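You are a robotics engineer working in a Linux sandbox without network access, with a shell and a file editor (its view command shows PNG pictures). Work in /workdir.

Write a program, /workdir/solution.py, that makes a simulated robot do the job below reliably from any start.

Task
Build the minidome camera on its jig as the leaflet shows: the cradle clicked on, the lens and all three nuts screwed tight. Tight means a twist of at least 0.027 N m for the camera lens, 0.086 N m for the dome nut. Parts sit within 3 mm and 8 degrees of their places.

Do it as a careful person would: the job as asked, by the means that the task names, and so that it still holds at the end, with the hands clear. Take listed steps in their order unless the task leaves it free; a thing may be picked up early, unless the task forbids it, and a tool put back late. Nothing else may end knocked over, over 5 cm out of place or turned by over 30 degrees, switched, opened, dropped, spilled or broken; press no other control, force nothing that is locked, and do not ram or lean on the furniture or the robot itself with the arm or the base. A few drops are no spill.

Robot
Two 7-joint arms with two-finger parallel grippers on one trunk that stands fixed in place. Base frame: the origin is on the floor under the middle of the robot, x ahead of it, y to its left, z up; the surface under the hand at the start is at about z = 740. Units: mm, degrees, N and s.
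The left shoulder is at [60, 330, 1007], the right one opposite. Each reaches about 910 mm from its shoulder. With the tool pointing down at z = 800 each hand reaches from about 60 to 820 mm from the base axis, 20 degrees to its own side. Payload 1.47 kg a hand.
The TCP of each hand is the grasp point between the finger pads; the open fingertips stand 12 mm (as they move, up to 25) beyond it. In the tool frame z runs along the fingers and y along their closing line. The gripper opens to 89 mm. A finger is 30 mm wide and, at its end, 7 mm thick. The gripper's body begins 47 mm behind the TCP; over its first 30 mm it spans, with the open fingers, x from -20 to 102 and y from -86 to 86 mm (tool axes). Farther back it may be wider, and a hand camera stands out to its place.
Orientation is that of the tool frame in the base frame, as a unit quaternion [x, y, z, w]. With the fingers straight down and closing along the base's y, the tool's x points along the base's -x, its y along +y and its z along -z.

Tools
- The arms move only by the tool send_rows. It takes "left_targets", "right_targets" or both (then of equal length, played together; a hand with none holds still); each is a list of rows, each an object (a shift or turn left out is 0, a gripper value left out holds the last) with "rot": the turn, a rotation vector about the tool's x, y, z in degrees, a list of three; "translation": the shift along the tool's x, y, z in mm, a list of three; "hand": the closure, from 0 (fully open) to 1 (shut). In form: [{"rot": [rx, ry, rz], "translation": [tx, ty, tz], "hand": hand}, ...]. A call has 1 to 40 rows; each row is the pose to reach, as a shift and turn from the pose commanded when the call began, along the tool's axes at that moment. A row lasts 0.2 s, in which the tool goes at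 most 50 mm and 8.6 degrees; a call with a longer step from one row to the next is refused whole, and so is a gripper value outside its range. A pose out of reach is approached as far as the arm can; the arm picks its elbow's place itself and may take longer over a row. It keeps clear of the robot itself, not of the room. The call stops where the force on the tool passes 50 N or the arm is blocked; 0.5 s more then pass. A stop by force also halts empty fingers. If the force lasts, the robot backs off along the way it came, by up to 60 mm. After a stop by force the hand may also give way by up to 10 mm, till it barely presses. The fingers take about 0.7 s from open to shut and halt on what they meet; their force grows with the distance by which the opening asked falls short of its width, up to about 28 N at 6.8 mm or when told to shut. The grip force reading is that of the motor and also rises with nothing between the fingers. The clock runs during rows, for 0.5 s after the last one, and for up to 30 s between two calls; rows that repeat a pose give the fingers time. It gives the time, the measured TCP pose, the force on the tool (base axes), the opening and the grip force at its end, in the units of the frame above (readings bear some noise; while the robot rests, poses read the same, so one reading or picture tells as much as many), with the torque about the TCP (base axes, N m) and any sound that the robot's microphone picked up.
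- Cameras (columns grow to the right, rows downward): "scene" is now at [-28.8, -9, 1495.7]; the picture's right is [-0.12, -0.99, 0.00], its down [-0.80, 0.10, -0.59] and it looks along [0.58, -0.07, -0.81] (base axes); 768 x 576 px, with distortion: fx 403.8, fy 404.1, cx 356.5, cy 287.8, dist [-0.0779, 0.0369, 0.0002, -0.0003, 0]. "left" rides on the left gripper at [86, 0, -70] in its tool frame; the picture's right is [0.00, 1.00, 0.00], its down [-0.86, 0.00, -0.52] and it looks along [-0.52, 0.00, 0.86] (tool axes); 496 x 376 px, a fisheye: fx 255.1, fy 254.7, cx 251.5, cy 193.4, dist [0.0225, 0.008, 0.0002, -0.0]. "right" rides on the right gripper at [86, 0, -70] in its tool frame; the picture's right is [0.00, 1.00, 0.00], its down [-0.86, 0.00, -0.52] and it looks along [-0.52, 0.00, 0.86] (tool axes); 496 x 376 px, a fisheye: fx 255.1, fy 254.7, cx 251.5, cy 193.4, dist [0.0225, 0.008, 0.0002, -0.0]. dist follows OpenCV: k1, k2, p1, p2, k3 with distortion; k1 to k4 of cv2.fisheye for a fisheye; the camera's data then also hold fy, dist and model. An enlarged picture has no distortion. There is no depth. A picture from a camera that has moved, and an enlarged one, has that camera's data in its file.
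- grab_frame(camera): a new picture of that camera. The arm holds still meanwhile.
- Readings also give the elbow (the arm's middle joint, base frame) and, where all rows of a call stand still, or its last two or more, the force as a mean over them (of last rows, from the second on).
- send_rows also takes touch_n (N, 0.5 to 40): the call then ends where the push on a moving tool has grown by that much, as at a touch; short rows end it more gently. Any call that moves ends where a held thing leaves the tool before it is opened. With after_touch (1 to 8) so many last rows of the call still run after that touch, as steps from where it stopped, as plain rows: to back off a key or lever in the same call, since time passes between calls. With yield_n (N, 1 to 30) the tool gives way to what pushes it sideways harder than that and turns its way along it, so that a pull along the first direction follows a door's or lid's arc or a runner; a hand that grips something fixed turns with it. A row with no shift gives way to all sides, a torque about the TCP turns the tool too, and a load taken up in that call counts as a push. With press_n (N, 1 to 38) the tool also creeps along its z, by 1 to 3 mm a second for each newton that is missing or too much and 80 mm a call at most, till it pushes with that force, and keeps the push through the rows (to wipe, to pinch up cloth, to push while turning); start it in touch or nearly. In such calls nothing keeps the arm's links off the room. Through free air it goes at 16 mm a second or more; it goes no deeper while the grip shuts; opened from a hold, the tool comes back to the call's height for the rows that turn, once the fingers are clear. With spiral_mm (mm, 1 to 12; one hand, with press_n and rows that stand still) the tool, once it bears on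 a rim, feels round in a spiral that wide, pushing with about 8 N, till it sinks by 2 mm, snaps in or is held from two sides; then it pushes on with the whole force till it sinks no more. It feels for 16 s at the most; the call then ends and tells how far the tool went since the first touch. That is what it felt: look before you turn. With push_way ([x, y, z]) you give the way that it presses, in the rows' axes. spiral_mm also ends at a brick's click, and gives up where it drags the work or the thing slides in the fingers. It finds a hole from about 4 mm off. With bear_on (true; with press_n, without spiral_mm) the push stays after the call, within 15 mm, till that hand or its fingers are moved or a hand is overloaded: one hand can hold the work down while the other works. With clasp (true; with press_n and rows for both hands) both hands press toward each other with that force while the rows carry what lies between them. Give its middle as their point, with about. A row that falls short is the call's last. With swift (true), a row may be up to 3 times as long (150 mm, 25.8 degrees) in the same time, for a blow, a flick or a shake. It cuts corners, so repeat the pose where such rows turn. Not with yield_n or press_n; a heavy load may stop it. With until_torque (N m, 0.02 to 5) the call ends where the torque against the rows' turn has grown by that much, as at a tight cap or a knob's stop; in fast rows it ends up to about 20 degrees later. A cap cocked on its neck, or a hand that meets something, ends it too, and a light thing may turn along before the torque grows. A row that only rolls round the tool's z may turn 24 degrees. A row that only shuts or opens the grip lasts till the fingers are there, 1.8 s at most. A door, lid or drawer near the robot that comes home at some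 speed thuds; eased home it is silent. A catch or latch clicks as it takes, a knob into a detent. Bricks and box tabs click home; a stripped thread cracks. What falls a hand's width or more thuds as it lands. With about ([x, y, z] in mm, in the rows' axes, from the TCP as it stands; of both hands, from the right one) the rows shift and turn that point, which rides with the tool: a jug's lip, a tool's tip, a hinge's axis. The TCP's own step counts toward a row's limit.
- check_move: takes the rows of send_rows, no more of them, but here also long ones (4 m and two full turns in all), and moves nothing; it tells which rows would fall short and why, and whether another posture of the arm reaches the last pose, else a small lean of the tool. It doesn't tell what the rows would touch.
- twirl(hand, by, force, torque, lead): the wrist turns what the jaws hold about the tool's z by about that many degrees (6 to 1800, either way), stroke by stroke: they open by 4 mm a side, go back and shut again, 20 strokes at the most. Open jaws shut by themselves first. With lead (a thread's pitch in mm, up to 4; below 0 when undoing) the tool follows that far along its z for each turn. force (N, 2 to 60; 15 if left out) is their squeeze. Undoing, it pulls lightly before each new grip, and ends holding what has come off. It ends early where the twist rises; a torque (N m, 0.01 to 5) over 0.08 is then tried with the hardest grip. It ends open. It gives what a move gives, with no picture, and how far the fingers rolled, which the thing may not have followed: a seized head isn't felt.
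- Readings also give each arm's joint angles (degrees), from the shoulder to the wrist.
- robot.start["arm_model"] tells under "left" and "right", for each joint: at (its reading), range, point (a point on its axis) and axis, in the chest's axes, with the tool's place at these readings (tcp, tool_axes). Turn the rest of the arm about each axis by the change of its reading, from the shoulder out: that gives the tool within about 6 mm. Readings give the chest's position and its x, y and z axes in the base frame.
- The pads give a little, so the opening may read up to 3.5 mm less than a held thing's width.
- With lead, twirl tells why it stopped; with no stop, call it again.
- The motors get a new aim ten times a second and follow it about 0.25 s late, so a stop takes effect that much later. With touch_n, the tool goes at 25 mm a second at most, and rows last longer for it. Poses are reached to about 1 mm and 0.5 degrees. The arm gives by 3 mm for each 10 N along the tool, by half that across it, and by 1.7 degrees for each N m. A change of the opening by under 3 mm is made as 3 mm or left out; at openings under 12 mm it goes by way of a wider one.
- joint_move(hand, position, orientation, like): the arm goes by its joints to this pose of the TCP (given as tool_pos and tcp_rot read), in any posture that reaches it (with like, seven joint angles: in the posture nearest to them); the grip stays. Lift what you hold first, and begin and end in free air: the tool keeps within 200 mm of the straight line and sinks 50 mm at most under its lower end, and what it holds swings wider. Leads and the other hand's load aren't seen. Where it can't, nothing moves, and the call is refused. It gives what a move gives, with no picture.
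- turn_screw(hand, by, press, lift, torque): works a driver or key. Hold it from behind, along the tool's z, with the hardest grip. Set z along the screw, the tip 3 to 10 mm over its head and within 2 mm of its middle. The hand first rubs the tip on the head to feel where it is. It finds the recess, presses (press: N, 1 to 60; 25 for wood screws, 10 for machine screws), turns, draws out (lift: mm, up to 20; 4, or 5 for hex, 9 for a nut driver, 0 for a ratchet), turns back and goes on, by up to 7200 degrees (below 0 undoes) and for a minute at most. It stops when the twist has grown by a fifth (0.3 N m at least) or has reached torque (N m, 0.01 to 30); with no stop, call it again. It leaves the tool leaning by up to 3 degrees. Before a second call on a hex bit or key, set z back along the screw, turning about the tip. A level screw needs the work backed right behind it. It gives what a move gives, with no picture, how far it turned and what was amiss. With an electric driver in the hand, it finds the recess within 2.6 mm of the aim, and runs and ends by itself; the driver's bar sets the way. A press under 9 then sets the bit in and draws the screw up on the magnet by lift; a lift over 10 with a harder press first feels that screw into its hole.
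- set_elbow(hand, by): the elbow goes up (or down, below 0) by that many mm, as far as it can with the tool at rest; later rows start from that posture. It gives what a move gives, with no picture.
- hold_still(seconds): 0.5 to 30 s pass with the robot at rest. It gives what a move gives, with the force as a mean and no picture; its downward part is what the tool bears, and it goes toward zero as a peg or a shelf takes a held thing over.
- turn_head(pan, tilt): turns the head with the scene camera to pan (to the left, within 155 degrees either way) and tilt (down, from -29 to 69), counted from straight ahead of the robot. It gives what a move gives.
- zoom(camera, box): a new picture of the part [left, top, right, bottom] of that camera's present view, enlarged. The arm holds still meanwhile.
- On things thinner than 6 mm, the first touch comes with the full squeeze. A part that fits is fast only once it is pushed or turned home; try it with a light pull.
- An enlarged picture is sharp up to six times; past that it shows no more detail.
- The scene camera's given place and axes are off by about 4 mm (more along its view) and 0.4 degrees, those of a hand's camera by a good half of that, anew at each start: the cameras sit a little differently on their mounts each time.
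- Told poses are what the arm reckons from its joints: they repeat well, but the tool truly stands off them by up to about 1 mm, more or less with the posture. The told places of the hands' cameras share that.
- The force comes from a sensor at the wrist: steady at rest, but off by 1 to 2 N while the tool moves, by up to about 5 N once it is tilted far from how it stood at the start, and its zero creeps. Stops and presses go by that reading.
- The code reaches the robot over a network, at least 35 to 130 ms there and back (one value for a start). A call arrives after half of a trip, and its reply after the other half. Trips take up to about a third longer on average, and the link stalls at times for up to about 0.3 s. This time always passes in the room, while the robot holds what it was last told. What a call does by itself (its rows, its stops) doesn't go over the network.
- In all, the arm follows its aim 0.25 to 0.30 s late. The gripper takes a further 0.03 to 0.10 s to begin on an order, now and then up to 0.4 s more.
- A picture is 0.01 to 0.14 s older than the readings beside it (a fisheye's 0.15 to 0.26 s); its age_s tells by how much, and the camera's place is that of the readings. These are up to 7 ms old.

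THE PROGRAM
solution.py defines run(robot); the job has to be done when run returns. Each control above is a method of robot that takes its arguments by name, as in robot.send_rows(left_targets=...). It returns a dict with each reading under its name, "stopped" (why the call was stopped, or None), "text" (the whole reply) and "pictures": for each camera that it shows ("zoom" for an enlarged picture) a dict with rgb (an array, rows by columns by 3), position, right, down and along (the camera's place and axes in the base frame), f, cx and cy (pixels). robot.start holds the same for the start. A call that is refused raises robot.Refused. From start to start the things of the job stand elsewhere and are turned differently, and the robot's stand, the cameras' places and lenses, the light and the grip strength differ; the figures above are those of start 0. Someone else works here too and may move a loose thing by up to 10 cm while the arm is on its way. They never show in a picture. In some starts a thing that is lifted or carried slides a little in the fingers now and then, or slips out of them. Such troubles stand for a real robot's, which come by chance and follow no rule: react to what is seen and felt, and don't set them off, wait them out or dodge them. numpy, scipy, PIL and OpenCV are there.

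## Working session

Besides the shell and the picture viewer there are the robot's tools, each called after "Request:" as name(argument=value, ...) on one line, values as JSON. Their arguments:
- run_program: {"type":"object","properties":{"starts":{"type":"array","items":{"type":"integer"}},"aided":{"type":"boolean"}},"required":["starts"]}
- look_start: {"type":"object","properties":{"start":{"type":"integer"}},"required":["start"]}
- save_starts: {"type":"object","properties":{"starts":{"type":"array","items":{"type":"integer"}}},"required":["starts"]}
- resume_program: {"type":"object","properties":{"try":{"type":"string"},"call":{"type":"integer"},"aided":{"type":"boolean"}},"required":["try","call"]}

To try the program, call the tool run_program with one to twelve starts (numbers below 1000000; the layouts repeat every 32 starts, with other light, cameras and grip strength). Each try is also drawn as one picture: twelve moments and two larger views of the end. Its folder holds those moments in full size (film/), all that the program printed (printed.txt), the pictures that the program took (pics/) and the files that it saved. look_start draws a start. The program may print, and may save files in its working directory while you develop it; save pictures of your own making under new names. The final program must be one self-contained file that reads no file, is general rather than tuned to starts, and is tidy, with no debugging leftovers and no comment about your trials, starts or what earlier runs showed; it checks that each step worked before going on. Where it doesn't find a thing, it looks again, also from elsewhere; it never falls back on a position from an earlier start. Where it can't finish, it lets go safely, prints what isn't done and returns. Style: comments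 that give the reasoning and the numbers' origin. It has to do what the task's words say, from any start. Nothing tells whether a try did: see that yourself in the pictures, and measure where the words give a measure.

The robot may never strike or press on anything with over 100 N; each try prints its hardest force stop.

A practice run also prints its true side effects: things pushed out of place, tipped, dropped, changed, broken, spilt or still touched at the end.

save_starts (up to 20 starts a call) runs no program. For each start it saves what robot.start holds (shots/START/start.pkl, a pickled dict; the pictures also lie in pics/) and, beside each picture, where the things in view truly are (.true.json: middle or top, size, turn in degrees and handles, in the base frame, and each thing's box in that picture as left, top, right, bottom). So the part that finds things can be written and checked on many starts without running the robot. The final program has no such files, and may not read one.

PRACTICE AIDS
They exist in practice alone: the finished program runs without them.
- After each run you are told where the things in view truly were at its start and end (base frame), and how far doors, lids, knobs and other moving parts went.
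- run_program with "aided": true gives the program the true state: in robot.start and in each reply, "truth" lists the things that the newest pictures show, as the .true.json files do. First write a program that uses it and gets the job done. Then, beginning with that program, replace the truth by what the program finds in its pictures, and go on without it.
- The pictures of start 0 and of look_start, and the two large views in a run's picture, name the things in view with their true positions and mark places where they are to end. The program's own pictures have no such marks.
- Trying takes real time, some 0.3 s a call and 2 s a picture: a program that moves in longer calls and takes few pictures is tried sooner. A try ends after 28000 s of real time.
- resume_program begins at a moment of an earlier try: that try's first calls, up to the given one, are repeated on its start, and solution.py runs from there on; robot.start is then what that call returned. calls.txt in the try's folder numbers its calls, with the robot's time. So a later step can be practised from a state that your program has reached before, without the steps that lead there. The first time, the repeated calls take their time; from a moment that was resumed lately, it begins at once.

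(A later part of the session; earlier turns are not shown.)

```bash
cd /workdir; cat src/78_strokes.py; sed -n 1,230p src/80_job.py
```

```text
# ---------------------------------------------------------------- screwing

class Strokes:
    """Screws a part down stroke by stroke. The hand turns about the part's own axis, so it may well be tilted.

    Angles count clockwise from the stance. The fingers stay at the height for the part at home, and sink by half
    a millimetre in each stroke: that follows the pitch and presses lightly enough to start the thread.
    """

    LEAST_STEP = 4.0       # degrees; the pads and the wrist wind up by about that much

    def __init__(self, stance, thing, home):
        self.arm, self.hold, self.swing = stance.arm, stance.hold, stance.swing
        self.kind, self.home = thing.kind, home
        self.ajar = thing.kind.width + AJAR
        self.angle = 0.0

    def tool(self, angle):
        return raised(self.home, -0.25 * (1 + angle / self.swing)) @ turn(z=-angle) @ self.hold

    def arc(self, end, opening, step=8.2):
        """Steps on to an angle, and one more for the arm to catch up."""
        angles = np.linspace(self.angle, end, int(abs(end - self.angle) / step) + 2)[1:]
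        self.angle = end
        return [(self.tool(angle), opening) for angle in [*angles, end]]

    def run_down(self, angle):
        """Turns blindly by up to an angle, in swift rows."""
        steps = []
        for _ in range(int(angle / (2 * self.swing))):
            for end, during, after in ((-self.swing, self.ajar, 0), (self.swing, 0, self.ajar)):
                steps += [*self.arc(end, during, step=25.1), (self.tool(end), after)]
        self.arm.play(steps, swift=True)

    def twist(self):
        """The torque about the part's axis that works against the hand, in N m."""
        arm = self.arm
        return arm.torque[2] + np.cross(arm.tool[:3, 3] - self.home[:3, 3], arm.force)[2] / 1000

    def tighten(self):
        """Turns on until the part is tight, and returns how far that was.

        The twist is read at rest, between steps too short to overshoot. The sensor's zero shifts with the hand's
        pose, so what counts in the end is how much the reading drops when the fingers open.
        """
        arm, thread = self.arm, self.kind.thread
        turned, firmest = 0.0, 0.0
        while turned < thread.free + 720:
            arm.play(self.arc(-self.swing, self.ajar, step=25.1), swift=True)
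            zero, step = self.twist(), self.LEAST_STEP
            arm.grip(0)
            while step > 0 and self.angle < self.swing:
                arm.play(self.arc(min(self.angle + max(step, self.LEAST_STEP), self.swing), 0))
                step = (thread.torque - (self.twist() - zero)) / thread.stiffness
            turned += self.angle + self.swing
            loaded = self.twist()
            arm.grip(self.ajar)
            firmest = max(firmest, loaded - self.twist())
            # A weak grip slips a little short of the aim, which leaves that much to spare.
            if firmest > thread.torque * (0.9 if turned < 720 else 0.75):
                return turned
        raise Trouble(f'the {self.kind.name} does not get tight')


# ---------------------------------------------------------------- the job

PARKED = {'right': shift(350, -305, 1180), 'left': shift(350, 330, 1180)}      # high, out of the head's view
TILTS = (0, 8, -8, 16, -16, 24, -24, 32, -32)       # a hand that leans reaches 4 mm farther for each degree
WHIMS = (0, 90, -90, 45, 140, -140, -45, 0)         # each new try at a step prefers another turn of the hand


class Job:
    def __init__(self, robot):
        self.robot, self.troubles = robot, (Trouble, robot.Refused)
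        self.right, self.left = self.arms = Arm(robot, 'right'), Arm(robot, 'left')
        # The wall is not seen yet. It can be no nearer than the right arm reaches now, or when it hangs plain.
        links = self.right.chain.link_balls(self.right.joints)
        self.bench = Bench(min((links[:, 1] - links[:, 3]).min() - 1, self.right.chain.shoulder[1] - 150))
        self.correction = np.eye(4)       # from where the head's camera sees things to where they are
        self.stale = False                # things may have moved since the head last looked
        self.current = None               # the loose part being dealt with
        self.whim = self.pan = 0

    # ------------------------------------------------------------ getting about

    def travel(self, arm, joints):
        route = self.bench.space().route(arm.chain, arm.joints, joints, arm.opening)
        if route is None:
            raise Trouble(f'no free way for the {arm.side} arm')
        arm.parked = False
        for posture in route:
            arm.jump(posture)

    def park(self, *arms):
        for arm in arms:
            if not arm.parked:
                self.travel(arm, arm.posture(PARKED[arm.side] @ turn(z=-90) @ DOWN))
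                arm.parked = True

    def visit(self, arm, joints):
        self.park(*[other for other in self.arms if other is not arm])
        self.travel(arm, joints)

    def withdraw(self, arm):
        """Straight up, until the fingertips are above the finished camera (84 mm)."""
        if arm.aim[2, 3] < TABLE + 124:
            arm.go(raised(arm.aim, TABLE + 125 - arm.aim[2, 3]), rest=0)

    def nearest(self, place):
        return sorted(self.arms, key=lambda arm: norm(arm.chain.shoulder - place))

    def overlook(self, place, back):
        """Brings a hand to where its camera sees a place well. Returns its arm, or None if neither gets there."""
        space = self.bench.space()
        ways = sorted((180, 90, -90), key=lambda way: abs(wrapped(way - 180 - self.whim)))
        for lean, arm, way in itertools.product((0, 20, 40), self.nearest(place), ways):
            tool = upright(place, bearing(arm.chain.shoulder, place)) @ turn(y=-lean) @ turn(z=way) @ DOWN
            for joints in space.postures(arm.chain, tool @ shift(z=-back), FULLY_OPEN):
                self.visit(arm, joints)
                arm.grip(FULLY_OPEN)
                return arm
        return None

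    # ------------------------------------------------------------ getting ready

    def overview(self):
        """Enlarged pictures of the whole bench from the head."""
        self.park(self.left, self.right)
        self.robot.turn_head(pan=self.pan, tilt=50)
        whole = View(self.robot.grab_frame(camera='scene')['pictures']['scene'])
        windows = [whole.window(np.array([x, y, TABLE]), radius)
                   for x, radius in ((430, 185), (760, 200)) for y in (-480, -170, 140, 400)]
        views = [View(self.robot.zoom(camera='scene', box=window)['pictures']['zoom']) for window in windows]
        for view in views:
            view.pose = self.correction @ view.pose
        return views

    def find_jig(self):
        """The head's camera is off by up to 2 cm on the bench; the hand's camera tells by how much, at the jig."""
        bench, arm = self.bench, self.right
        self.pan = -8 + self.whim / 10
        views = self.overview()
        survey = Survey(views)
        seen, support = survey.jig()
        if support < PRESENT:
            raise Trouble('the jig is not to be seen')
        bench.wall = survey.wall(seen)
        over = shift(seen[0, 3] - 110, seen[1, 3] + 30, TABLE + 200) @ turn(z=-30 - abs(self.whim) / 5) @ DOWN
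        self.visit(arm, arm.posture(over))
        arm.calibrate()
        bench.jig, _, support = sight(arm.look(seen[:3, 3], 125), JIG, seen, 30, arm.hand_solids(), turns=(0,))
        if support < PRESENT:
            raise Trouble("the hand's camera does not make out the jig")
        self.correction = bench.jig @ inverse(seen)
        for view in views:
            view.pose = self.correction @ view.pose
        bench.take_stock(views)
        self.stale = False

    def feel_bench(self, arm):
        """Touches the bench near the jig: the heights that an arm reckons are off by up to a millimetre."""
        aim = self.bench.jig[:2, 3] + [-abs(self.whim), self.whim]
        spot = min(self.bench.free_spots(arm, 20), key=lambda spot: norm(spot - aim))
        opening = 20.0
        on_bench = upright([*spot, TABLE + tip_depth(opening)], 180) @ DOWN
        self.visit(arm, arm.posture(raised(on_bench, BACK_OFF)))
        if not arm.calibrate():
            raise Trouble(f'the {arm.side} camera does not make out the fingers')
        arm.go(raised(on_bench, 25), opening, rest=0)
        arm.feel(raised(on_bench, 5), 3, mm=5)
        arm.feel(raised(on_bench, -4), 3)
        error = on_bench[2, 3] - arm.tool[2, 3]
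        if abs(error) > 3:
            raise Trouble(f'the bench was felt {error:.1f} mm from where it should be')
        arm.level, arm.aim = arm.level + error, raised(arm.aim, error)
        self.withdraw(arm)

    # ------------------------------------------------------------ finding parts

    def examine(self, arm, thing, distance, rests=()):
        """Looks at a thing with the hand's camera. Returns whether it is within distance of its believed place."""
        view = arm.look(thing.middle(), thing.kind.radius + distance + 10)
        return thing.observe(view, distance, arm.hand_solids() + self.bench.blockers(thing.middle(), thing), rests)

    def peer(self, thing):
        """Makes sure of a doubtful part, from close by. Returns whether it is there."""
        bench = self.bench
        bench.loose = [other for other in bench.loose if other.sure or other.kind is not thing.kind]
        arm = self.overlook(thing.pose[:3, 3], BACK_OFF + 30)
        if arm and self.examine(arm, thing, 40, bench.rests(thing)):
            thing.sure = True
            bench.loose.insert(0, thing)
            bench.map_fixtures()
        return thing.sure

    def whereabouts(self, kind):
        """Where a part may be: where the head saw it, where it was lost, and what only the hands' cameras see."""
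        bench = self.bench
        yield from bench.in_the_way()
        yield from [thing for thing in bench.loose if thing.kind is kind and thing.sure]
        for lead in [lead for lead in reversed(bench.leads) if lead.kind is kind][:3]:
            yield Thing(kind, lead.pose, sure=False, level=False)
        yield from bench.hints(kind, bench.survey)
        for place in itertools.product((450, 750), (-300, 0, 300), (TABLE,)):
            arm = self.overlook(np.array(place), 220)
            if arm:
                yield from bench.hints(kind, Survey([arm.look(np.array(place), 220)]))

    def find(self, kind):
        """The part to deal with next: one that is in the way on the jig, or else one of this kind."""
        if self.stale or not any(thing.kind is kind and thing.sure for thing in self.bench.loose):
            self.bench.take_stock(self.overview())
            self.stale = False
        for thing in self.whereabouts(kind):
            if thing.sure or self.peer(thing):
                return thing
        raise Trouble(f'the {kind.name} is nowhere to be seen')

    # ------------------------------------------------------------ taking and carrying

    def plan_to_seat(self, thing):
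        kind, seat, space = thing.kind, self.bench.seat_of(thing.kind), self.bench.space(thing)
        goals = [seat @ turn(z=yaw) for yaw in range(0, 360, kind.period or 15)]
        # The fingers pass between the studs with the sealing ring, and stay beside the dome with a nut.
        every = {SEAL: 60, NUT: 180}.get(kind)

        def suits(tool):
            return every is None or abs(wrapped(yaw_of(inverse(seat) @ tool @ DOWN), every)) < 8

        if not kind.period:
            thing.pose = thing.pose @ turn(z=yaw_of(seat) - yaw_of(thing.pose))
        for tilt, arm in itertools.product(TILTS[:{SEAL: 9, NUT: 7}.get(kind, 3)], self.arms):
            plan = best_plan(arm, space, thing, grasps(kind, tilt), goals, kind.guide + HOVER, self.whim, suits)
            if plan:
                return plan
        return None

    def plan_to_bench(self, thing):
        """A plan that puts the part on a free spot from where the right hand can take it straight down."""
        kind = thing.kind
        goals = [upright([*spot, TABLE], yaw_of(thing.pose) + yaw)
                 for spot in self.bench.free_spots(self.right, kind.radius, thing) for yaw in (0, 60, -60)]
        for lenience in (0.0, FINGER_MARGIN + 0.5):
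            space = self.bench.space(thing, lenience)
            for tilt, holds, arm in itertools.product((*TILTS, 40, -40, 50, -50), (grasps, makeshifts),
                                                      self.nearest(thing.pose[:3, 3])):
                plan = best_plan(arm, space, thing, holds(kind, tilt), goals, 10.0, self.whim)
                if plan:
                    return plan
        raise Trouble(f'no way to take the {kind.name}')

    def take(self, thing, plan):
        """Looks twice on the way down, and grips. Returns False if what it sees calls for another plan."""
        arm, kind, bench = plan.arm, thing.kind, self.bench
        clear, level = kind.height - kind.tip, thing.level      # that far back, the fingertips are above the part
        self.visit(arm, plan.joints)
        arm.grip(gape(kind))
        for distance, back in ((16, clear + 8), (5, clear + 3)):
            if not self.examine(arm, thing, distance, bench.rests(thing)):
                raise Trouble(f'the {kind.name} is not where it was')
            space, at_part = bench.space(thing, plan.lenience + 1), thing.pose @ plan.hold
            if (thing.level != level or bench.is_home(thing) or space.finger_slack(at_part, gape(kind)) < 0
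                    or not space.allows(arm.chain, arm.joints, errand(space, thing, plan.hold, plan.goal, plan.hover))):
                self.withdraw(arm)
                bench.map_fixtures()
                return False
            arm.go(at_part @ shift(z=-back), rest=2 if distance > 5 else 0)
        arm.feel(at_part, 6, mm=4)
        if norm(gap(arm.tool, at_part)[:3]) > (1.5 if level else 3.5):
            raise Trouble(f'the fingers met something at the {kind.name}')
        if not level:       # then its height is less sure: close up to it, and feel down as far as its foot
            arm.grip(kind.grips[0])
            arm.feel(at_part @ shift(z=kind.tip), 3)
        arm.grip(*kind.grips)
        arm.load, thing.held = thing, inverse(arm.tool) @ thing.pose
        thing.held[1, 3] = inverse(plan.hold)[1, 3]      # the fingers have drawn it to their middle
        return True

    def move(self, arm, poses, **options):
        """Leads the load through poses."""
        thing = arm.load
        try:
            if arm.holds():
                arm.follow([pose @ inverse(thing.held) for pose in poses], **options)
        finally:
            thing.pose = arm.tool @ thing.held
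        if not arm.holds():
            raise Trouble(f'the fingers, at {arm.opening:.1f} mm, do not hold the {thing.kind.name}')

    def unhook(self, arm):
        """Slides the load clear of the jig's pegs. Where it sticks, a steady pull makes it creep; the grip bears 25 N."""
        thing = arm.load
        (way, distance), start = self.bench.way_out(thing), thing.pose[:2, 3]
        for _ in range(45):
```

```bash
cd /workdir; sed -n 231,600p src/80_job.py
```

```text
            if (thing.pose[:2, 3] - start) @ way >= distance:
                break
            pull = shift(*3 * way, -1) if norm(arm.force) < 25 else shift()      # downward, or the fingers ride up
            self.move(arm, [pull @ arm.aim @ thing.held], rest=4)

    def bring(self, arm, end):
        thing = arm.load
        self.move(arm, carrying(self.bench.space(thing), thing, inverse(thing.held), end), rest=2)

    def lower(self, arm, goal, height):
        """Feels the load down to a height above its goal. Returns the height that it got to."""
        thing = arm.load
        arm.feel(raised(goal, height) @ inverse(thing.held))
        thing.pose = arm.tool @ thing.held
        return thing.pose[2, 3] - goal[2, 3]

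    def let_go(self, arm, thing):
        arm.grip(gape(thing.kind))
        arm.load = thing.held = None
        arm.go(raised(arm.aim, thing.kind.height - thing.kind.tip + 15), mm=15, rest=2)

    def set_down(self, arm):
        """Puts the load down at its haven."""
        thing = arm.load
        self.bring(arm, raised(thing.haven, 10))
        self.lower(arm, thing.haven, -3)
        thing.pose, thing.level = thing.haven, True
        self.let_go(arm, thing)
        self.withdraw(arm)

    # ------------------------------------------------------------ putting parts together

    def align(self, arm, goal):
        """Sees the load and what takes it in one picture. Returns the goal anew."""
        thing, bench = arm.load, self.bench
        kind, hand = thing.kind, arm.hand_solids()
        view = arm.look(goal[:3, 3] + [0, 0, kind.guide + HOVER / 2 + kind.height / 3], kind.radius + 24)
        thing.pose, thing.level = arm.tool @ thing.held, True
        if not thing.observe(view, 5, hand) or lean_of(thing.pose) > 10:
            raise Trouble(f'the {kind.name} is not in the fingers as it was taken')
        thing.held = inverse(arm.tool) @ thing.pose
        before = bench.seat_of(kind)
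        under = None if kind is BASE else bench.under(kind)
        if under is None:
            pose, _, support = sight(view, JIG, bench.jig, 4, hand + bench.blockers(thing.middle()))
            bench.jig = pose if support > PRESENT else bench.jig
        else:
            solids, blockers = ((CLOSED, thing.solids()) if kind is NUT
                                else (under.kind.solids, bench.blockers(under.middle(), under)))
            pose, _, support = sight(view, solids, under.pose, 4, hand + blockers, (0,) if under.kind.period else None)
            under.pose = pose if support > PRESENT else under.pose
        return bench.seat_of(kind) @ inverse(before) @ goal

    def insert(self, arm, goal):
        """Feels the load down into its seat. If it stands on the rim, it looks again, and then tries round about."""
        thing = arm.load
        kind = thing.kind
        stop = max(kind.drop, kind.proud) + (1.0 if kind is LENS else 2.0)      # the lens has but 2 mm of lead-in
        around = [*polar(1.0, np.arange(0, 360, 90)).T, *polar(2.0, np.arange(0, 360, 60)).T]
        for number, offset in enumerate([(0, 0), (0, 0), *around]):
            if number < 2:
                goal = self.align(arm, goal)
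            aim = shift(*offset) @ goal
            self.move(arm, between(arm.aim @ thing.held, raised(aim, kind.guide + 3), mm=4))
            if self.lower(arm, aim, kind.drop or -2) < stop:
                break
            self.move(arm, between(thing.pose, raised(aim, kind.guide + (3 if number else HOVER)), mm=5), rest=2)
        else:
            raise Trouble(f'the {kind.name} does not go in')
        arm.load = None       # from here on it stays where it is, whatever happens
        if kind.thread:
            arm.go(raised(arm.aim @ thing.held, -0.5) @ turn(z=-FIRST_TURN) @ inverse(thing.held))
        self.let_go(arm, thing)
        thing.pose, thing.level = raised(aim, kind.proud), True
        if not self.examine(arm, thing, 4):
            raise Trouble(f'the {kind.name} is not where it was put')
        self.withdraw(arm)

    def mount(self, kind):
        """Puts a part in its place. One that is out of reach for that, askew or in the way goes to the bench first."""
        for _ in range(10):
            thing = self.current = self.find(kind)
            if self.bench.is_home(thing):
                self.bench.build_in(thing)
                self.current = None
                return thing
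            to_seat = thing.kind is kind and thing.level and self.plan_to_seat(thing)
            plan = to_seat or self.plan_to_bench(thing)
            if not self.take(thing, plan):
                continue
            thing.haven = thing.pose if to_seat else plan.goal
            if to_seat:
                self.bring(plan.arm, raised(plan.goal, plan.hover))
                self.insert(plan.arm, plan.goal)
            else:
                self.unhook(plan.arm)
                self.set_down(plan.arm)
        raise Trouble(f'the {kind.name} does not get to its place')

    def stand_by(self, thing, home, holds, opening, swings):
        """Brings the fingers just above a built-in part and sights it. holds gives the hand's poses for a tilt."""
        space = self.bench.space(thing)
        for tilt, arm, swing in itertools.product(TILTS[:7], self.arms, swings):
            stance = best_stance(arm, space, home, holds(tilt), opening, swing, self.whim)
            if stance:
                self.visit(arm, stance.joints)
                arm.go(raised(home @ stance.hold, 24), opening, rest=2)
                self.inspect(arm, thing)
                home[:2, 3] = thing.pose[:2, 3]
                return stance
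        raise Trouble(f'no way to get at the {thing.kind.name}')

    def inspect(self, arm, thing):
        """Sights a built-in part. Returns whether it is as high as it should be, and level."""
        believed = thing.pose.copy()
        there = self.examine(arm, thing, 4)
        believed[:2, 3], as_believed = thing.pose[:2, 3], thing.level
        thing.pose, thing.level = believed, True
        if not there:
            raise Trouble(f'the {thing.kind.name} is not in its place')
        return as_believed

    def home_of(self, thing):
        return raised(thing.pose, self.bench.jig[2, 3] + thing.kind.seat - thing.pose[2, 3])

    def click(self, cradle):
        """Presses the cradle's rim with the fingertips; in the grip it would slide before it snaps, at about 22 N."""
        opening, home = 21.3, self.home_of(cradle)      # that opening puts the middle of each fingertip on the rim
        stance = self.stand_by(cradle, home, lambda tilt: [pinch(opening, CRADLE.height, way, tilt) for way in SIDES],
                               opening, swings=(0,))
        arm, on_rim = stance.arm, home @ stance.hold
        arm.go(raised(on_rim, 7), rest=0)
        arm.feel(raised(on_rim, -2), 3, mm=2)
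        press = {'push_way': (-on_rim[2, :3]).round(3).tolist()}
        for force in (26, 35):
            arm.follow([arm.aim], rest=9, press_n=force, yield_n=2, **press)
            snapped = 'snap' in arm.heard
            if snapped:
                break
        for force in (14, 2):      # eased off, as the wrist would otherwise spring sideways
            arm.follow([arm.aim], rest=6, press_n=force, yield_n=1, **press)
        proud = arm.tool[2, 3] - on_rim[2, 3]
        self.withdraw(arm)
        if not snapped and proud > CRADLE.proud / 2:
            raise Trouble('the sensor cradle has not clicked on')
        cradle.pose = home

    def screw(self, thing, tight):
        """Runs a lens or nut down and, if asked, tightens it. Returns how far the tightening turned it."""
        kind, home = thing.kind, self.home_of(thing)

        def holds(tilt):
            if kind is LENS:
                return grasps(kind, tilt)
            # Set 4 mm outward, the turning fingers keep clear of the dome.
            return [shift(4) @ pinch(kind.width, kind.tip, way, tilt) for way in (0, 180)]

        stance = self.stand_by(thing, home, holds, kind.width + AJAR, kind.thread.swings)
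        arm, strokes, turned = stance.arm, Strokes(stance, thing, home), 0.0
        arm.feel(strokes.tool(0), 6, mm=4)
        if norm(gap(arm.tool, strokes.tool(0))[:3]) > 1.5:
            raise Trouble(f'the fingers met something at the {kind.name}')
        # The count is spent first: strokes that are cut short must not be made twice.
        blind, thing.free_turn, thing.pose = thing.free_turn, 0, raised(home, 0.3)
        strokes.run_down(blind)
        if tight:
            turned = strokes.tighten()
        arm.play(strokes.arc(0, strokes.ajar, step=25.1), swift=True)
        arm.go(raised(arm.aim, 24), rest=2)
        if tight and not self.inspect(arm, thing):
            raise Trouble(f'the {kind.name} is tight but not home')
        self.withdraw(arm)
        return turned

    # ------------------------------------------------------------ the whole of it

    def recover(self):
        """Frees the hands: a load goes back to where it can lie, and the fingers open and rise."""
        self.stale = True
        if self.current:
            self.bench.leads.append(Thing(self.current.kind, self.current.pose))
            self.current = None
        for arm in self.arms:
            if arm.holds():
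                self.set_down(arm)
            elif not arm.parked:
                self.release(arm)

    def release(self, arm):
        arm.grip(min(arm.opening + AJAR, FULLY_OPEN))
        arm.load = None
        self.withdraw(arm)

    def persist(self, step, *details):
        """Carries out a step, and after any trouble frees the hands and begins it anew."""
        for number, whim in enumerate(WHIMS):
            self.whim = whim
            try:
                if number:
                    self.recover()
                return step(*details)
            except self.troubles as trouble:
                print('Trouble:', trouble)
        raise Trouble('no further way to try')

    def build(self, to_do):
        """Follows the leaflet, striking each step off the list when it is done."""
        self.persist(self.find_jig)
        for arm in self.arms:
            self.persist(self.feel_bench, arm)
        for kind in ORDER:
            thing = self.persist(self.mount, kind)
            if kind is CRADLE:
                self.persist(self.click, thing)
            if kind.thread:
                # A nut tightened alone would lever the cover up, so all three are only run down at first.
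                self.persist(self.screw, thing, kind is LENS)
            to_do.pop(0)
        # Each nut presses the cover down and may ease the others: go round until none of them takes up much more.
        steady = 0
        for nut in self.bench.built[-3:] * 4:
            steady = steady + 1 if self.persist(self.screw, nut, True) < 40 else 1
            if steady == 3:
                return to_do.pop(0)

    def leave(self):
        """Takes the hands away; what one still holds is put down, at its haven or else straight below."""
        with contextlib.suppress(*self.troubles):
            self.recover()
        for arm in self.arms:
            with contextlib.suppress(*self.troubles):
                if arm.holds():
                    arm.feel(raised(arm.aim, TABLE - arm.aim[2, 3]), mm=4)
                    self.release(arm)
            with contextlib.suppress(*self.troubles):
                self.park(arm)


def run(robot):
    job = Job(robot)
    to_do = [f'the {kind.name}' for kind in ORDER] + ['tightening the nuts']
    try:
        job.build(to_do)
    except Trouble as trouble:
        print('Stopped:', trouble)
    finally:
        job.leave()
        print('Not done: ' + ', '.join(to_do) if to_do else 'The camera is built.')
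```

```bash
cd /workdir; cat dev/tap.py dev/log.py dev/lib.py dev/ov.py dev/offline.py dev/build.py dev/ed.py; ls; ls runs 2>/dev/null | tail -20; nproc
```

```text
# ---- development taps (not part of the final program)
import pickle, time, traceback, os, io
np.set_printoptions(precision=2, suppress=True, linewidth=200)
class Tap:
    def __init__(self, robot, first=0):
        self.real, self.start, self.Refused, self.n, self.last, self.truth, self.t = robot, robot.start, robot.Refused, first, None, None, 0
    def __getattr__(self, name):
        def call(**k):
            o = getattr(self.real, name)(**k); self.n += 1; self.t = o.get('t', self.t)
            if name in ('zoom', 'grab_frame'):
                self.truth = o.get('truth'); return o
            h = k.get('hand') or ('left' if 'left_targets' in k else 'right')
            rows = k.get(h + '_targets'); extra = {a: b for a, b in k.items() if not a.endswith('targets') and a not in ('hand', 'position', 'orientation', 'like')}
            what = '%d rows%s' % (len(rows), ' hand %.2f' % rows[-1]['hand'] if 'hand' in rows[-1] else '') if rows else name
            dq = ' dq %.0f' % np.abs(np.array(o[h + '_joint angles']) - k['like']).max() if 'like' in k else ''
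            print('  %3d %5.0fs %s %s %s%s -> %s F%s Tz%.3f w%.1f/%.0f %s' % (self.n, o['t'], h[0], what, extra or '', dq, o[h + '_tool_pos'], o[h + '_force'], o[h + '_ft_torque'][2], o[h + '_width'], o[h + '_finger_force'], (o['stopped'] or '').replace('the force on the tool changed by as much as was asked; the commanded pose now lies on the row\'s line, as far along as the tool got', 'TOUCH')[:150]), *['%s=%s' % (a, b) for a, b in o.items() if a.replace(h + '_', '') not in KNOWN and not a.startswith(('left_', 'right_', 'left j', 'right j', 'stopped'))])
            self.last = o
            return o
        return call
KNOWN = 'stopped,text,t,tool_pos,tcp_rot,force,ft_torque,width,finger_force,joint angles,elbow,chest position,chest axes,head pan, tilt,pictures,truth'.split(',') + ['head pan, tilt']
NAMES = {id(k.solids): k.name.split()[-1] if k is not INFRARED else 'ir' for k in ORDER}; NAMES[id(JIG)] = 'jig'; NAMES[id(CLOSED)] = 'closed'
SHOTS, TAP, KEEP, STOP, T0, _depth, _seen = {}, [], False, 99, time.time(), [0], []
def _record(view, solids, before, pose, blockers, **more):
    name = NAMES.get(id(solids), 'other'); n = TAP[0].n
    im = SHOTS.setdefault(n, np.ascontiguousarray((255 * (view.rgb[::-1, ::-1, ::-1] / 255.) ** .7).astype(np.uint8)))
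    for old in [k for k in SHOTS if k < n]: del SHOTS[old]
    t = Trace(view, solids, pose, blockers, 7); t.match(pose, 1.5)
    for p, w, o in zip(t.pixels, t.weight, t.offset):
        cv2.circle(im, tuple(np.round((view.size - 1 - p) * 16).astype(int)), 16, (0, 255, 0) if w > 0 and abs(o) < 1.2 else (0, 0, 255), -1, cv2.LINE_AA, 4)
    cv2.putText(im, str(n), (4, 24), 0, .8, (255, 0, 255), 2); cv2.imwrite('o%03d.jpg' % n, im)
    if KEEP: pickle.dump(dict(rgb=view.rgb, pose=view.pose, focus=view.focus, centre=view.centre, name=name, at=pose, before=before, blockers=[(s.profile, s.at, s.core, s.square) for s in blockers], **more), open('v%03d_%s.pkl' % (n, name), 'wb'))
_sight, _locate, _fit = sight, locate, fit
def sight(view, solids, pose, distance, blockers, *a, **k):
    _depth[0] += 1; out = _sight(view, solids, pose, distance, blockers, *a, **k); _depth[0] -= 1
    if _depth[0]: _seen.append(('L', out[1], out[2])); return out
    _record(view, solids, pose, out[1], blockers)
    print('      sight %d %s %s moved %s rise %.2f sup %.2f' % (TAP[0].n, NAMES.get(id(solids)), out[0][:3, 3], gap(pose, out[0])[[0, 1, 5]], out[1][2, 3] - pose[2, 3], out[2])); return out
def locate(view, solids, *a, **k):
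    _depth[0] += 1; out = _locate(view, solids, *a, **k); _depth[0] -= 1
    if _depth[0] == 1 and a[2] is FREE: _seen.append(('S', *out))
    if not _depth[0] and view.silhouettes: print('      calibrate %.2f %s' % (out[1], gap(inverse(CAMERA_MOUNT), out[0])))
    return out
def fit(view, solids, pose, spread, *a, **k):
    out = _fit(view, solids, pose, spread, *a, **k)
    if _depth[0] == 1: _seen.append(('F', *out))
    return out
_observe = Thing.observe
def observe(self, view, distance, blockers, rests=()):
    before, state, c0 = self.pose.copy(), dict(level=self.level, bias=self.bias, held=self.held, rests=rests, distance=distance), time.process_time(); _seen.clear()
    _depth[0] += 1; ok = _observe(self, view, distance, blockers, rests); _depth[0] -= 1
    _depth[0] += 2; _record(view, self.kind.solids, before, slid(view, self.pose, self.middle(), self.bias) if ok else max(_seen, key=lambda s: s[2])[1], blockers, **state); _depth[0] -= 2
    print('      see %d %s %s %s%s %s moved %s | %s | %.1fs' % (TAP[0].n, NAMES[id(self.kind.solids)], 'held' if self.held is not None else 'loose' if len(rests) else 'set', 'ok' if ok else 'MISSING', '' if self.level else ' ASKEW %.1f' % lean_of(self.pose), self.pose[:3, 3], gap(before, self.pose)[[0, 1, 2, 5]],
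          ' '.join('%s %.2f z%+.1f' % (w, s, p[2, 3] - before[2, 3]) + (' l%.1f' % lean_of(inverse(before) @ p) if w != 'L' else '') for w, p, s in _seen), time.process_time() - c0))
    return ok
Thing.observe = observe
KINDS = {k.name: k for k in ORDER}
class _P(pickle.Pickler):
    def persistent_id(self, o): return o.name if isinstance(o, Kind) else None
class _U(pickle.Unpickler):
    def persistent_load(self, name): return KINDS[name]
def save_state(job, name):
    b = job.bench; d = dict(n=TAP[0].n, jig=b.jig, wall=b.wall, loose=[vars(t) for t in b.loose], built=[vars(t) for t in b.built], corr=job.correction, pan=job.pan, arms=[(a.mount, a.level, a.parked) for a in job.arms])
    if name.startswith('0'): d.update(fixtures=[(h, m.astype(np.float16)) for h, m in b.fixtures], start={k: v for k, v in TAP[0].start.items() if k != 'truth'})
    _P(open('state_%s.pkl' % name, 'wb')).dump(d)
def read_state(folder, name):
    import glob
    d = _U(open(glob.glob('/workdir/runs/%s/state_0*.pkl' % folder.split('+')[0])[0], 'rb')).load(); d.update(_U(open('/workdir/runs/%s/state_%s.pkl' % (folder.split('+')[-1], name), 'rb')).load())
    return d
def fill_state(job, d):
    def thing(v): t = Thing(v['kind'], v['pose']); vars(t).update(v); return t
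    b = job.bench; b.jig, b.wall, b.fixtures, b.survey = d['jig'], d['wall'], [(h, m.astype(float)) for h, m in d['fixtures']], True
    b.loose, b.built, job.correction, job.pan, job.stale = [thing(v) for v in d['loose']], [thing(v) for v in d['built']], d['corr'], d['pan'], True
    for a, m in zip(job.arms, d['arms']): a.mount, a.level, a.parked = m
def load_state(robot, folder, name):
    d = read_state(folder, name); tap = Tap(robot, d['n']); now = robot.start; tap.start = d['start']; TAP[:] = [tap]; job = Job(tap); fill_state(job, d)
    o = now if 'right_tool_pos' in now else tap.hold_still(seconds=0.5)
    for a in job.arms: a.note(o); a.aim = a.tool.copy()
    return job
class Enough(Exception): pass
_persist = Job.persist
def persist(self, step, *details):
    b = self.bench
    if step.__name__ == 'mount':
        if len(b.built) >= STOP: save_state(self, '%d_stop' % len(b.built)); raise Enough
        save_state(self, '%d_%s' % (len(b.built), NAMES[id(details[0].solids)]))
    print('==', step.__name__, *[NAMES[id(getattr(d, 'kind', d).solids)] if isinstance(d, (Thing, Kind)) else getattr(d, 'side', d) for d in details], 'after call', TAP[0].n, 't %.0f real %.0f' % (TAP[0].t, time.time() - T0))
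    out = _persist(self, step, *details)
    if step.__name__ == 'screw': print('   TURNED %.0f' % out)
    if step.__name__ == 'feel_bench': print('   level %.2f' % details[0].level)
    return out
Job.persist = persist
_stock = Bench.take_stock
def take_stock(self, views):
    _stock(self, views); print('   stock', ' '.join('%s%s(%.0f,%.0f)' % (NAMES[id(t.kind.solids)], '' if t.sure else '?', *t.pose[:2, 3]) for t in self.loose), 'MISSING' * (len(self.loose) + len(self.built) < 12), 'wall %.0f' % self.wall)
    im = (self.survey.rgb * .8).astype(np.uint8)
    for (h, m), c in zip(self.fixtures, ((0, 255, 0), (255, 255, 0), (255, 0, 0))): im[(m == 0) ^ ndimage.binary_erosion(m == 0, iterations=2)] = c
    cv2.imwrite('map%03d.jpg' % TAP[0].n, im[::-1, ::-1, ::-1])
Bench.take_stock = take_stock
_lower = Job.lower
def lower(self, arm, goal, height):
    h = _lower(self, arm, goal, height); print('      lowered to %.1f' % h); return h
Job.lower = lower
_twist = Strokes.twist
def twist(self):
    t = _twist(self); print('        twist %.3f at %.0f' % (t, self.angle)); return t
Strokes.twist = twist
_best_plan, _best_stance = best_plan, best_stance
def best_plan(arm, space, thing, *a, **k):
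    t0 = time.process_time(); p = _best_plan(arm, space, thing, *a, **k)
    if p: print('   plan', arm.side, 'tilt %.0f' % lean_of(p.hold @ DOWN), '%.1fs' % (time.process_time() - t0), 'yaw', round(yaw_of(thing.pose @ p.hold @ DOWN)), '->', round(yaw_of(p.goal @ p.hold @ DOWN)), 'goal', p.goal[:3, 3], p.joints.round(), 'lenient' * bool(p.lenience))
    return p
def best_stance(arm, space, pose, *a, **k):
    p = _best_stance(arm, space, pose, *a, **k)
    if p: print('   stance', arm.side, 'tilt %.0f' % lean_of(p.hold @ DOWN), 'swing', p.swing, 'yaw', round(yaw_of(pose @ p.hold @ DOWN)), p.joints.round())
    return p
_run = run
def run(robot):
    global T0
    T0 = time.time(); TAP.append(Tap(robot))
    try: _run(TAP[0])
    except Enough: pass
    except Exception: print('CRASH', traceback.format_exc()[-900:])
    print('END t %.0f real %.0f' % (TAP[0].t, time.time() - T0))
"""log.py run[_start] [-a] -> concise log"""
import sys, glob, re
for f in sorted(glob.glob('/workdir/runs/%s*/printed.txt' % sys.argv[1])):
    print('#####', f.split('/')[-2])
    for l in open(f):
        l = l.rstrip()
        call = re.match(r' +\d+ +\d+s [lr] ', l)
        if '-a' in sys.argv: print(l[:190])
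        elif '-s' in sys.argv:
            if re.search('Trouble|CRASH|END|Not done|built|ASKEW|MISSING|TURNED|left the tool|lenient|Stopped|Error', l) or (call and 'stopped' in l and 'TOUCH' not in l): print(l[:190])
        elif not call and 'twist' not in l or call and ('heard' in l or 'stopped' in l and 'TOUCH' not in l): print(l[:170])
import glob, pickle, os, time, json
from scipy.optimize import least_squares
_here = os.path.dirname(os.path.abspath(__file__))
for _f in sorted(glob.glob(_here + '/../src/[0-9]*.py')): exec(compile(open(_f).read(), _f, 'exec'))
np.set_printoptions(precision=2, suppress=True, linewidth=170)
def draw(view, items, k=1):
    im = cv2.resize(view.rgb[:, :, ::-1], None, fx=k, fy=k, interpolation=cv2.INTER_CUBIC)
    for solids, pose, blockers in items:
        t = Trace(view, solids, pose, blockers)
        if not len(t.points): continue
        t.match(pose, 1.5)
        for p, w, o in zip(t.pixels, t.weight, t.offset):
            cv2.circle(im, tuple(np.round(((p + .5) * k - .5) * 16).astype(int)), 14, (0, 255, 0) if w > 0 and abs(o) < 1.2 else (0, 0, 255), -1, cv2.LINE_AA, 4)
    return im
def mosaic(ims, cols, out):
    H = max(i.shape[0] for i in ims); W = max(i.shape[1] for i in ims)
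    M = np.zeros((H * ((len(ims) + cols - 1) // cols), W * cols, 3), np.uint8)
    for k, im in enumerate(ims): M[k // cols * H:k // cols * H + im.shape[0], k % cols * W:k % cols * W + im.shape[1]] = im
    cv2.imwrite(out, M)
def load_view(path):
    d = pickle.load(open(path, 'rb'))
    v = View(dict(rgb=d['rgb'], right=d['pose'][:3, 0], down=d['pose'][:3, 1], along=d['pose'][:3, 2], position=d['pose'][:3, 3], f=d['focus'][0], fy=d['focus'][1], cx=d['centre'][0], cy=d['centre'][1]))
    return v, d, [Solid(*b) for b in d['blockers']]
SHAPES = {(k.name.split()[-1] if k is not INFRARED else 'ir'): k.solids for k in ORDER}; SHAPES['jig'] = JIG
"""ov.py run cols n n n ... -> pics/a.png (overlays of those calls)"""
import sys, cv2, numpy as np, glob
run = glob.glob('/workdir/runs/%s*' % sys.argv[1])[0]; cols = int(sys.argv[2])
ims = [cv2.imread('%s/o%03d.jpg' % (run, int(n))) for n in sys.argv[3:]]
ims = [i for i in ims if i is not None]
M = np.zeros((496 * ((len(ims) + cols - 1) // cols), 496 * cols, 3), np.uint8)
for k, im in enumerate(ims): M[k // cols * 496:k // cols * 496 + 496, k % cols * 496:k % cols * 496 + 496] = im
if cols > 3: M = cv2.resize(M, None, fx=3.1 / cols, fy=3.1 / cols, interpolation=cv2.INTER_AREA)
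cv2.imwrite('/workdir/pics/a.png', M)
"""offline Job from saved states: exec(open('dev/offline.py').read()); job = offline_job('025_start9', '9_stop')"""
__file__ = '/workdir/dev/lib.py'
exec(open('/workdir/dev/lib.py').read())
_t = open('/workdir/dev/tap.py').read(); exec(_t[_t.index('KINDS = '):_t.index('def load_state')])
def offline_job(folder, name):
    d = read_state(folder, name)
    class R: start = d['start']; Refused = KeyError
    job = Job(R); fill_state(job, d); return job
import sys, glob, os
os.chdir(os.path.dirname(os.path.abspath(__file__)) + '/..')
text = ''.join(open(f).read() for f in sorted(glob.glob('src/[0-9]*.py'))).rstrip('\n') + '\n'
for f in sys.argv[1:]: text += '\n\n' + open(f).read()
compile(text, 'solution.py', 'exec')
open('solution.py', 'w').write(text); print(text.count('\n'), 'lines')
def sub(path, a, b, n=1):
    path = '/workdir/' + path; s = open(path).read(); assert s.count(a) >= 1, (path, a); open(path, 'w').write(s.replace(a, b) if n == 0 else s.replace(a, b, n))
dev
pics
runs
shots
solution.py
src
start0
022_start9
023_start9
024_start9
025_start0
025_start5
026_start10
026_start5
027_start5
028_start5
029_start12
029_start13
029_start5
029_start8
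030_start5
031_start5
032_start5
033_start5
034_start5
035_start5
036_start5
2
```

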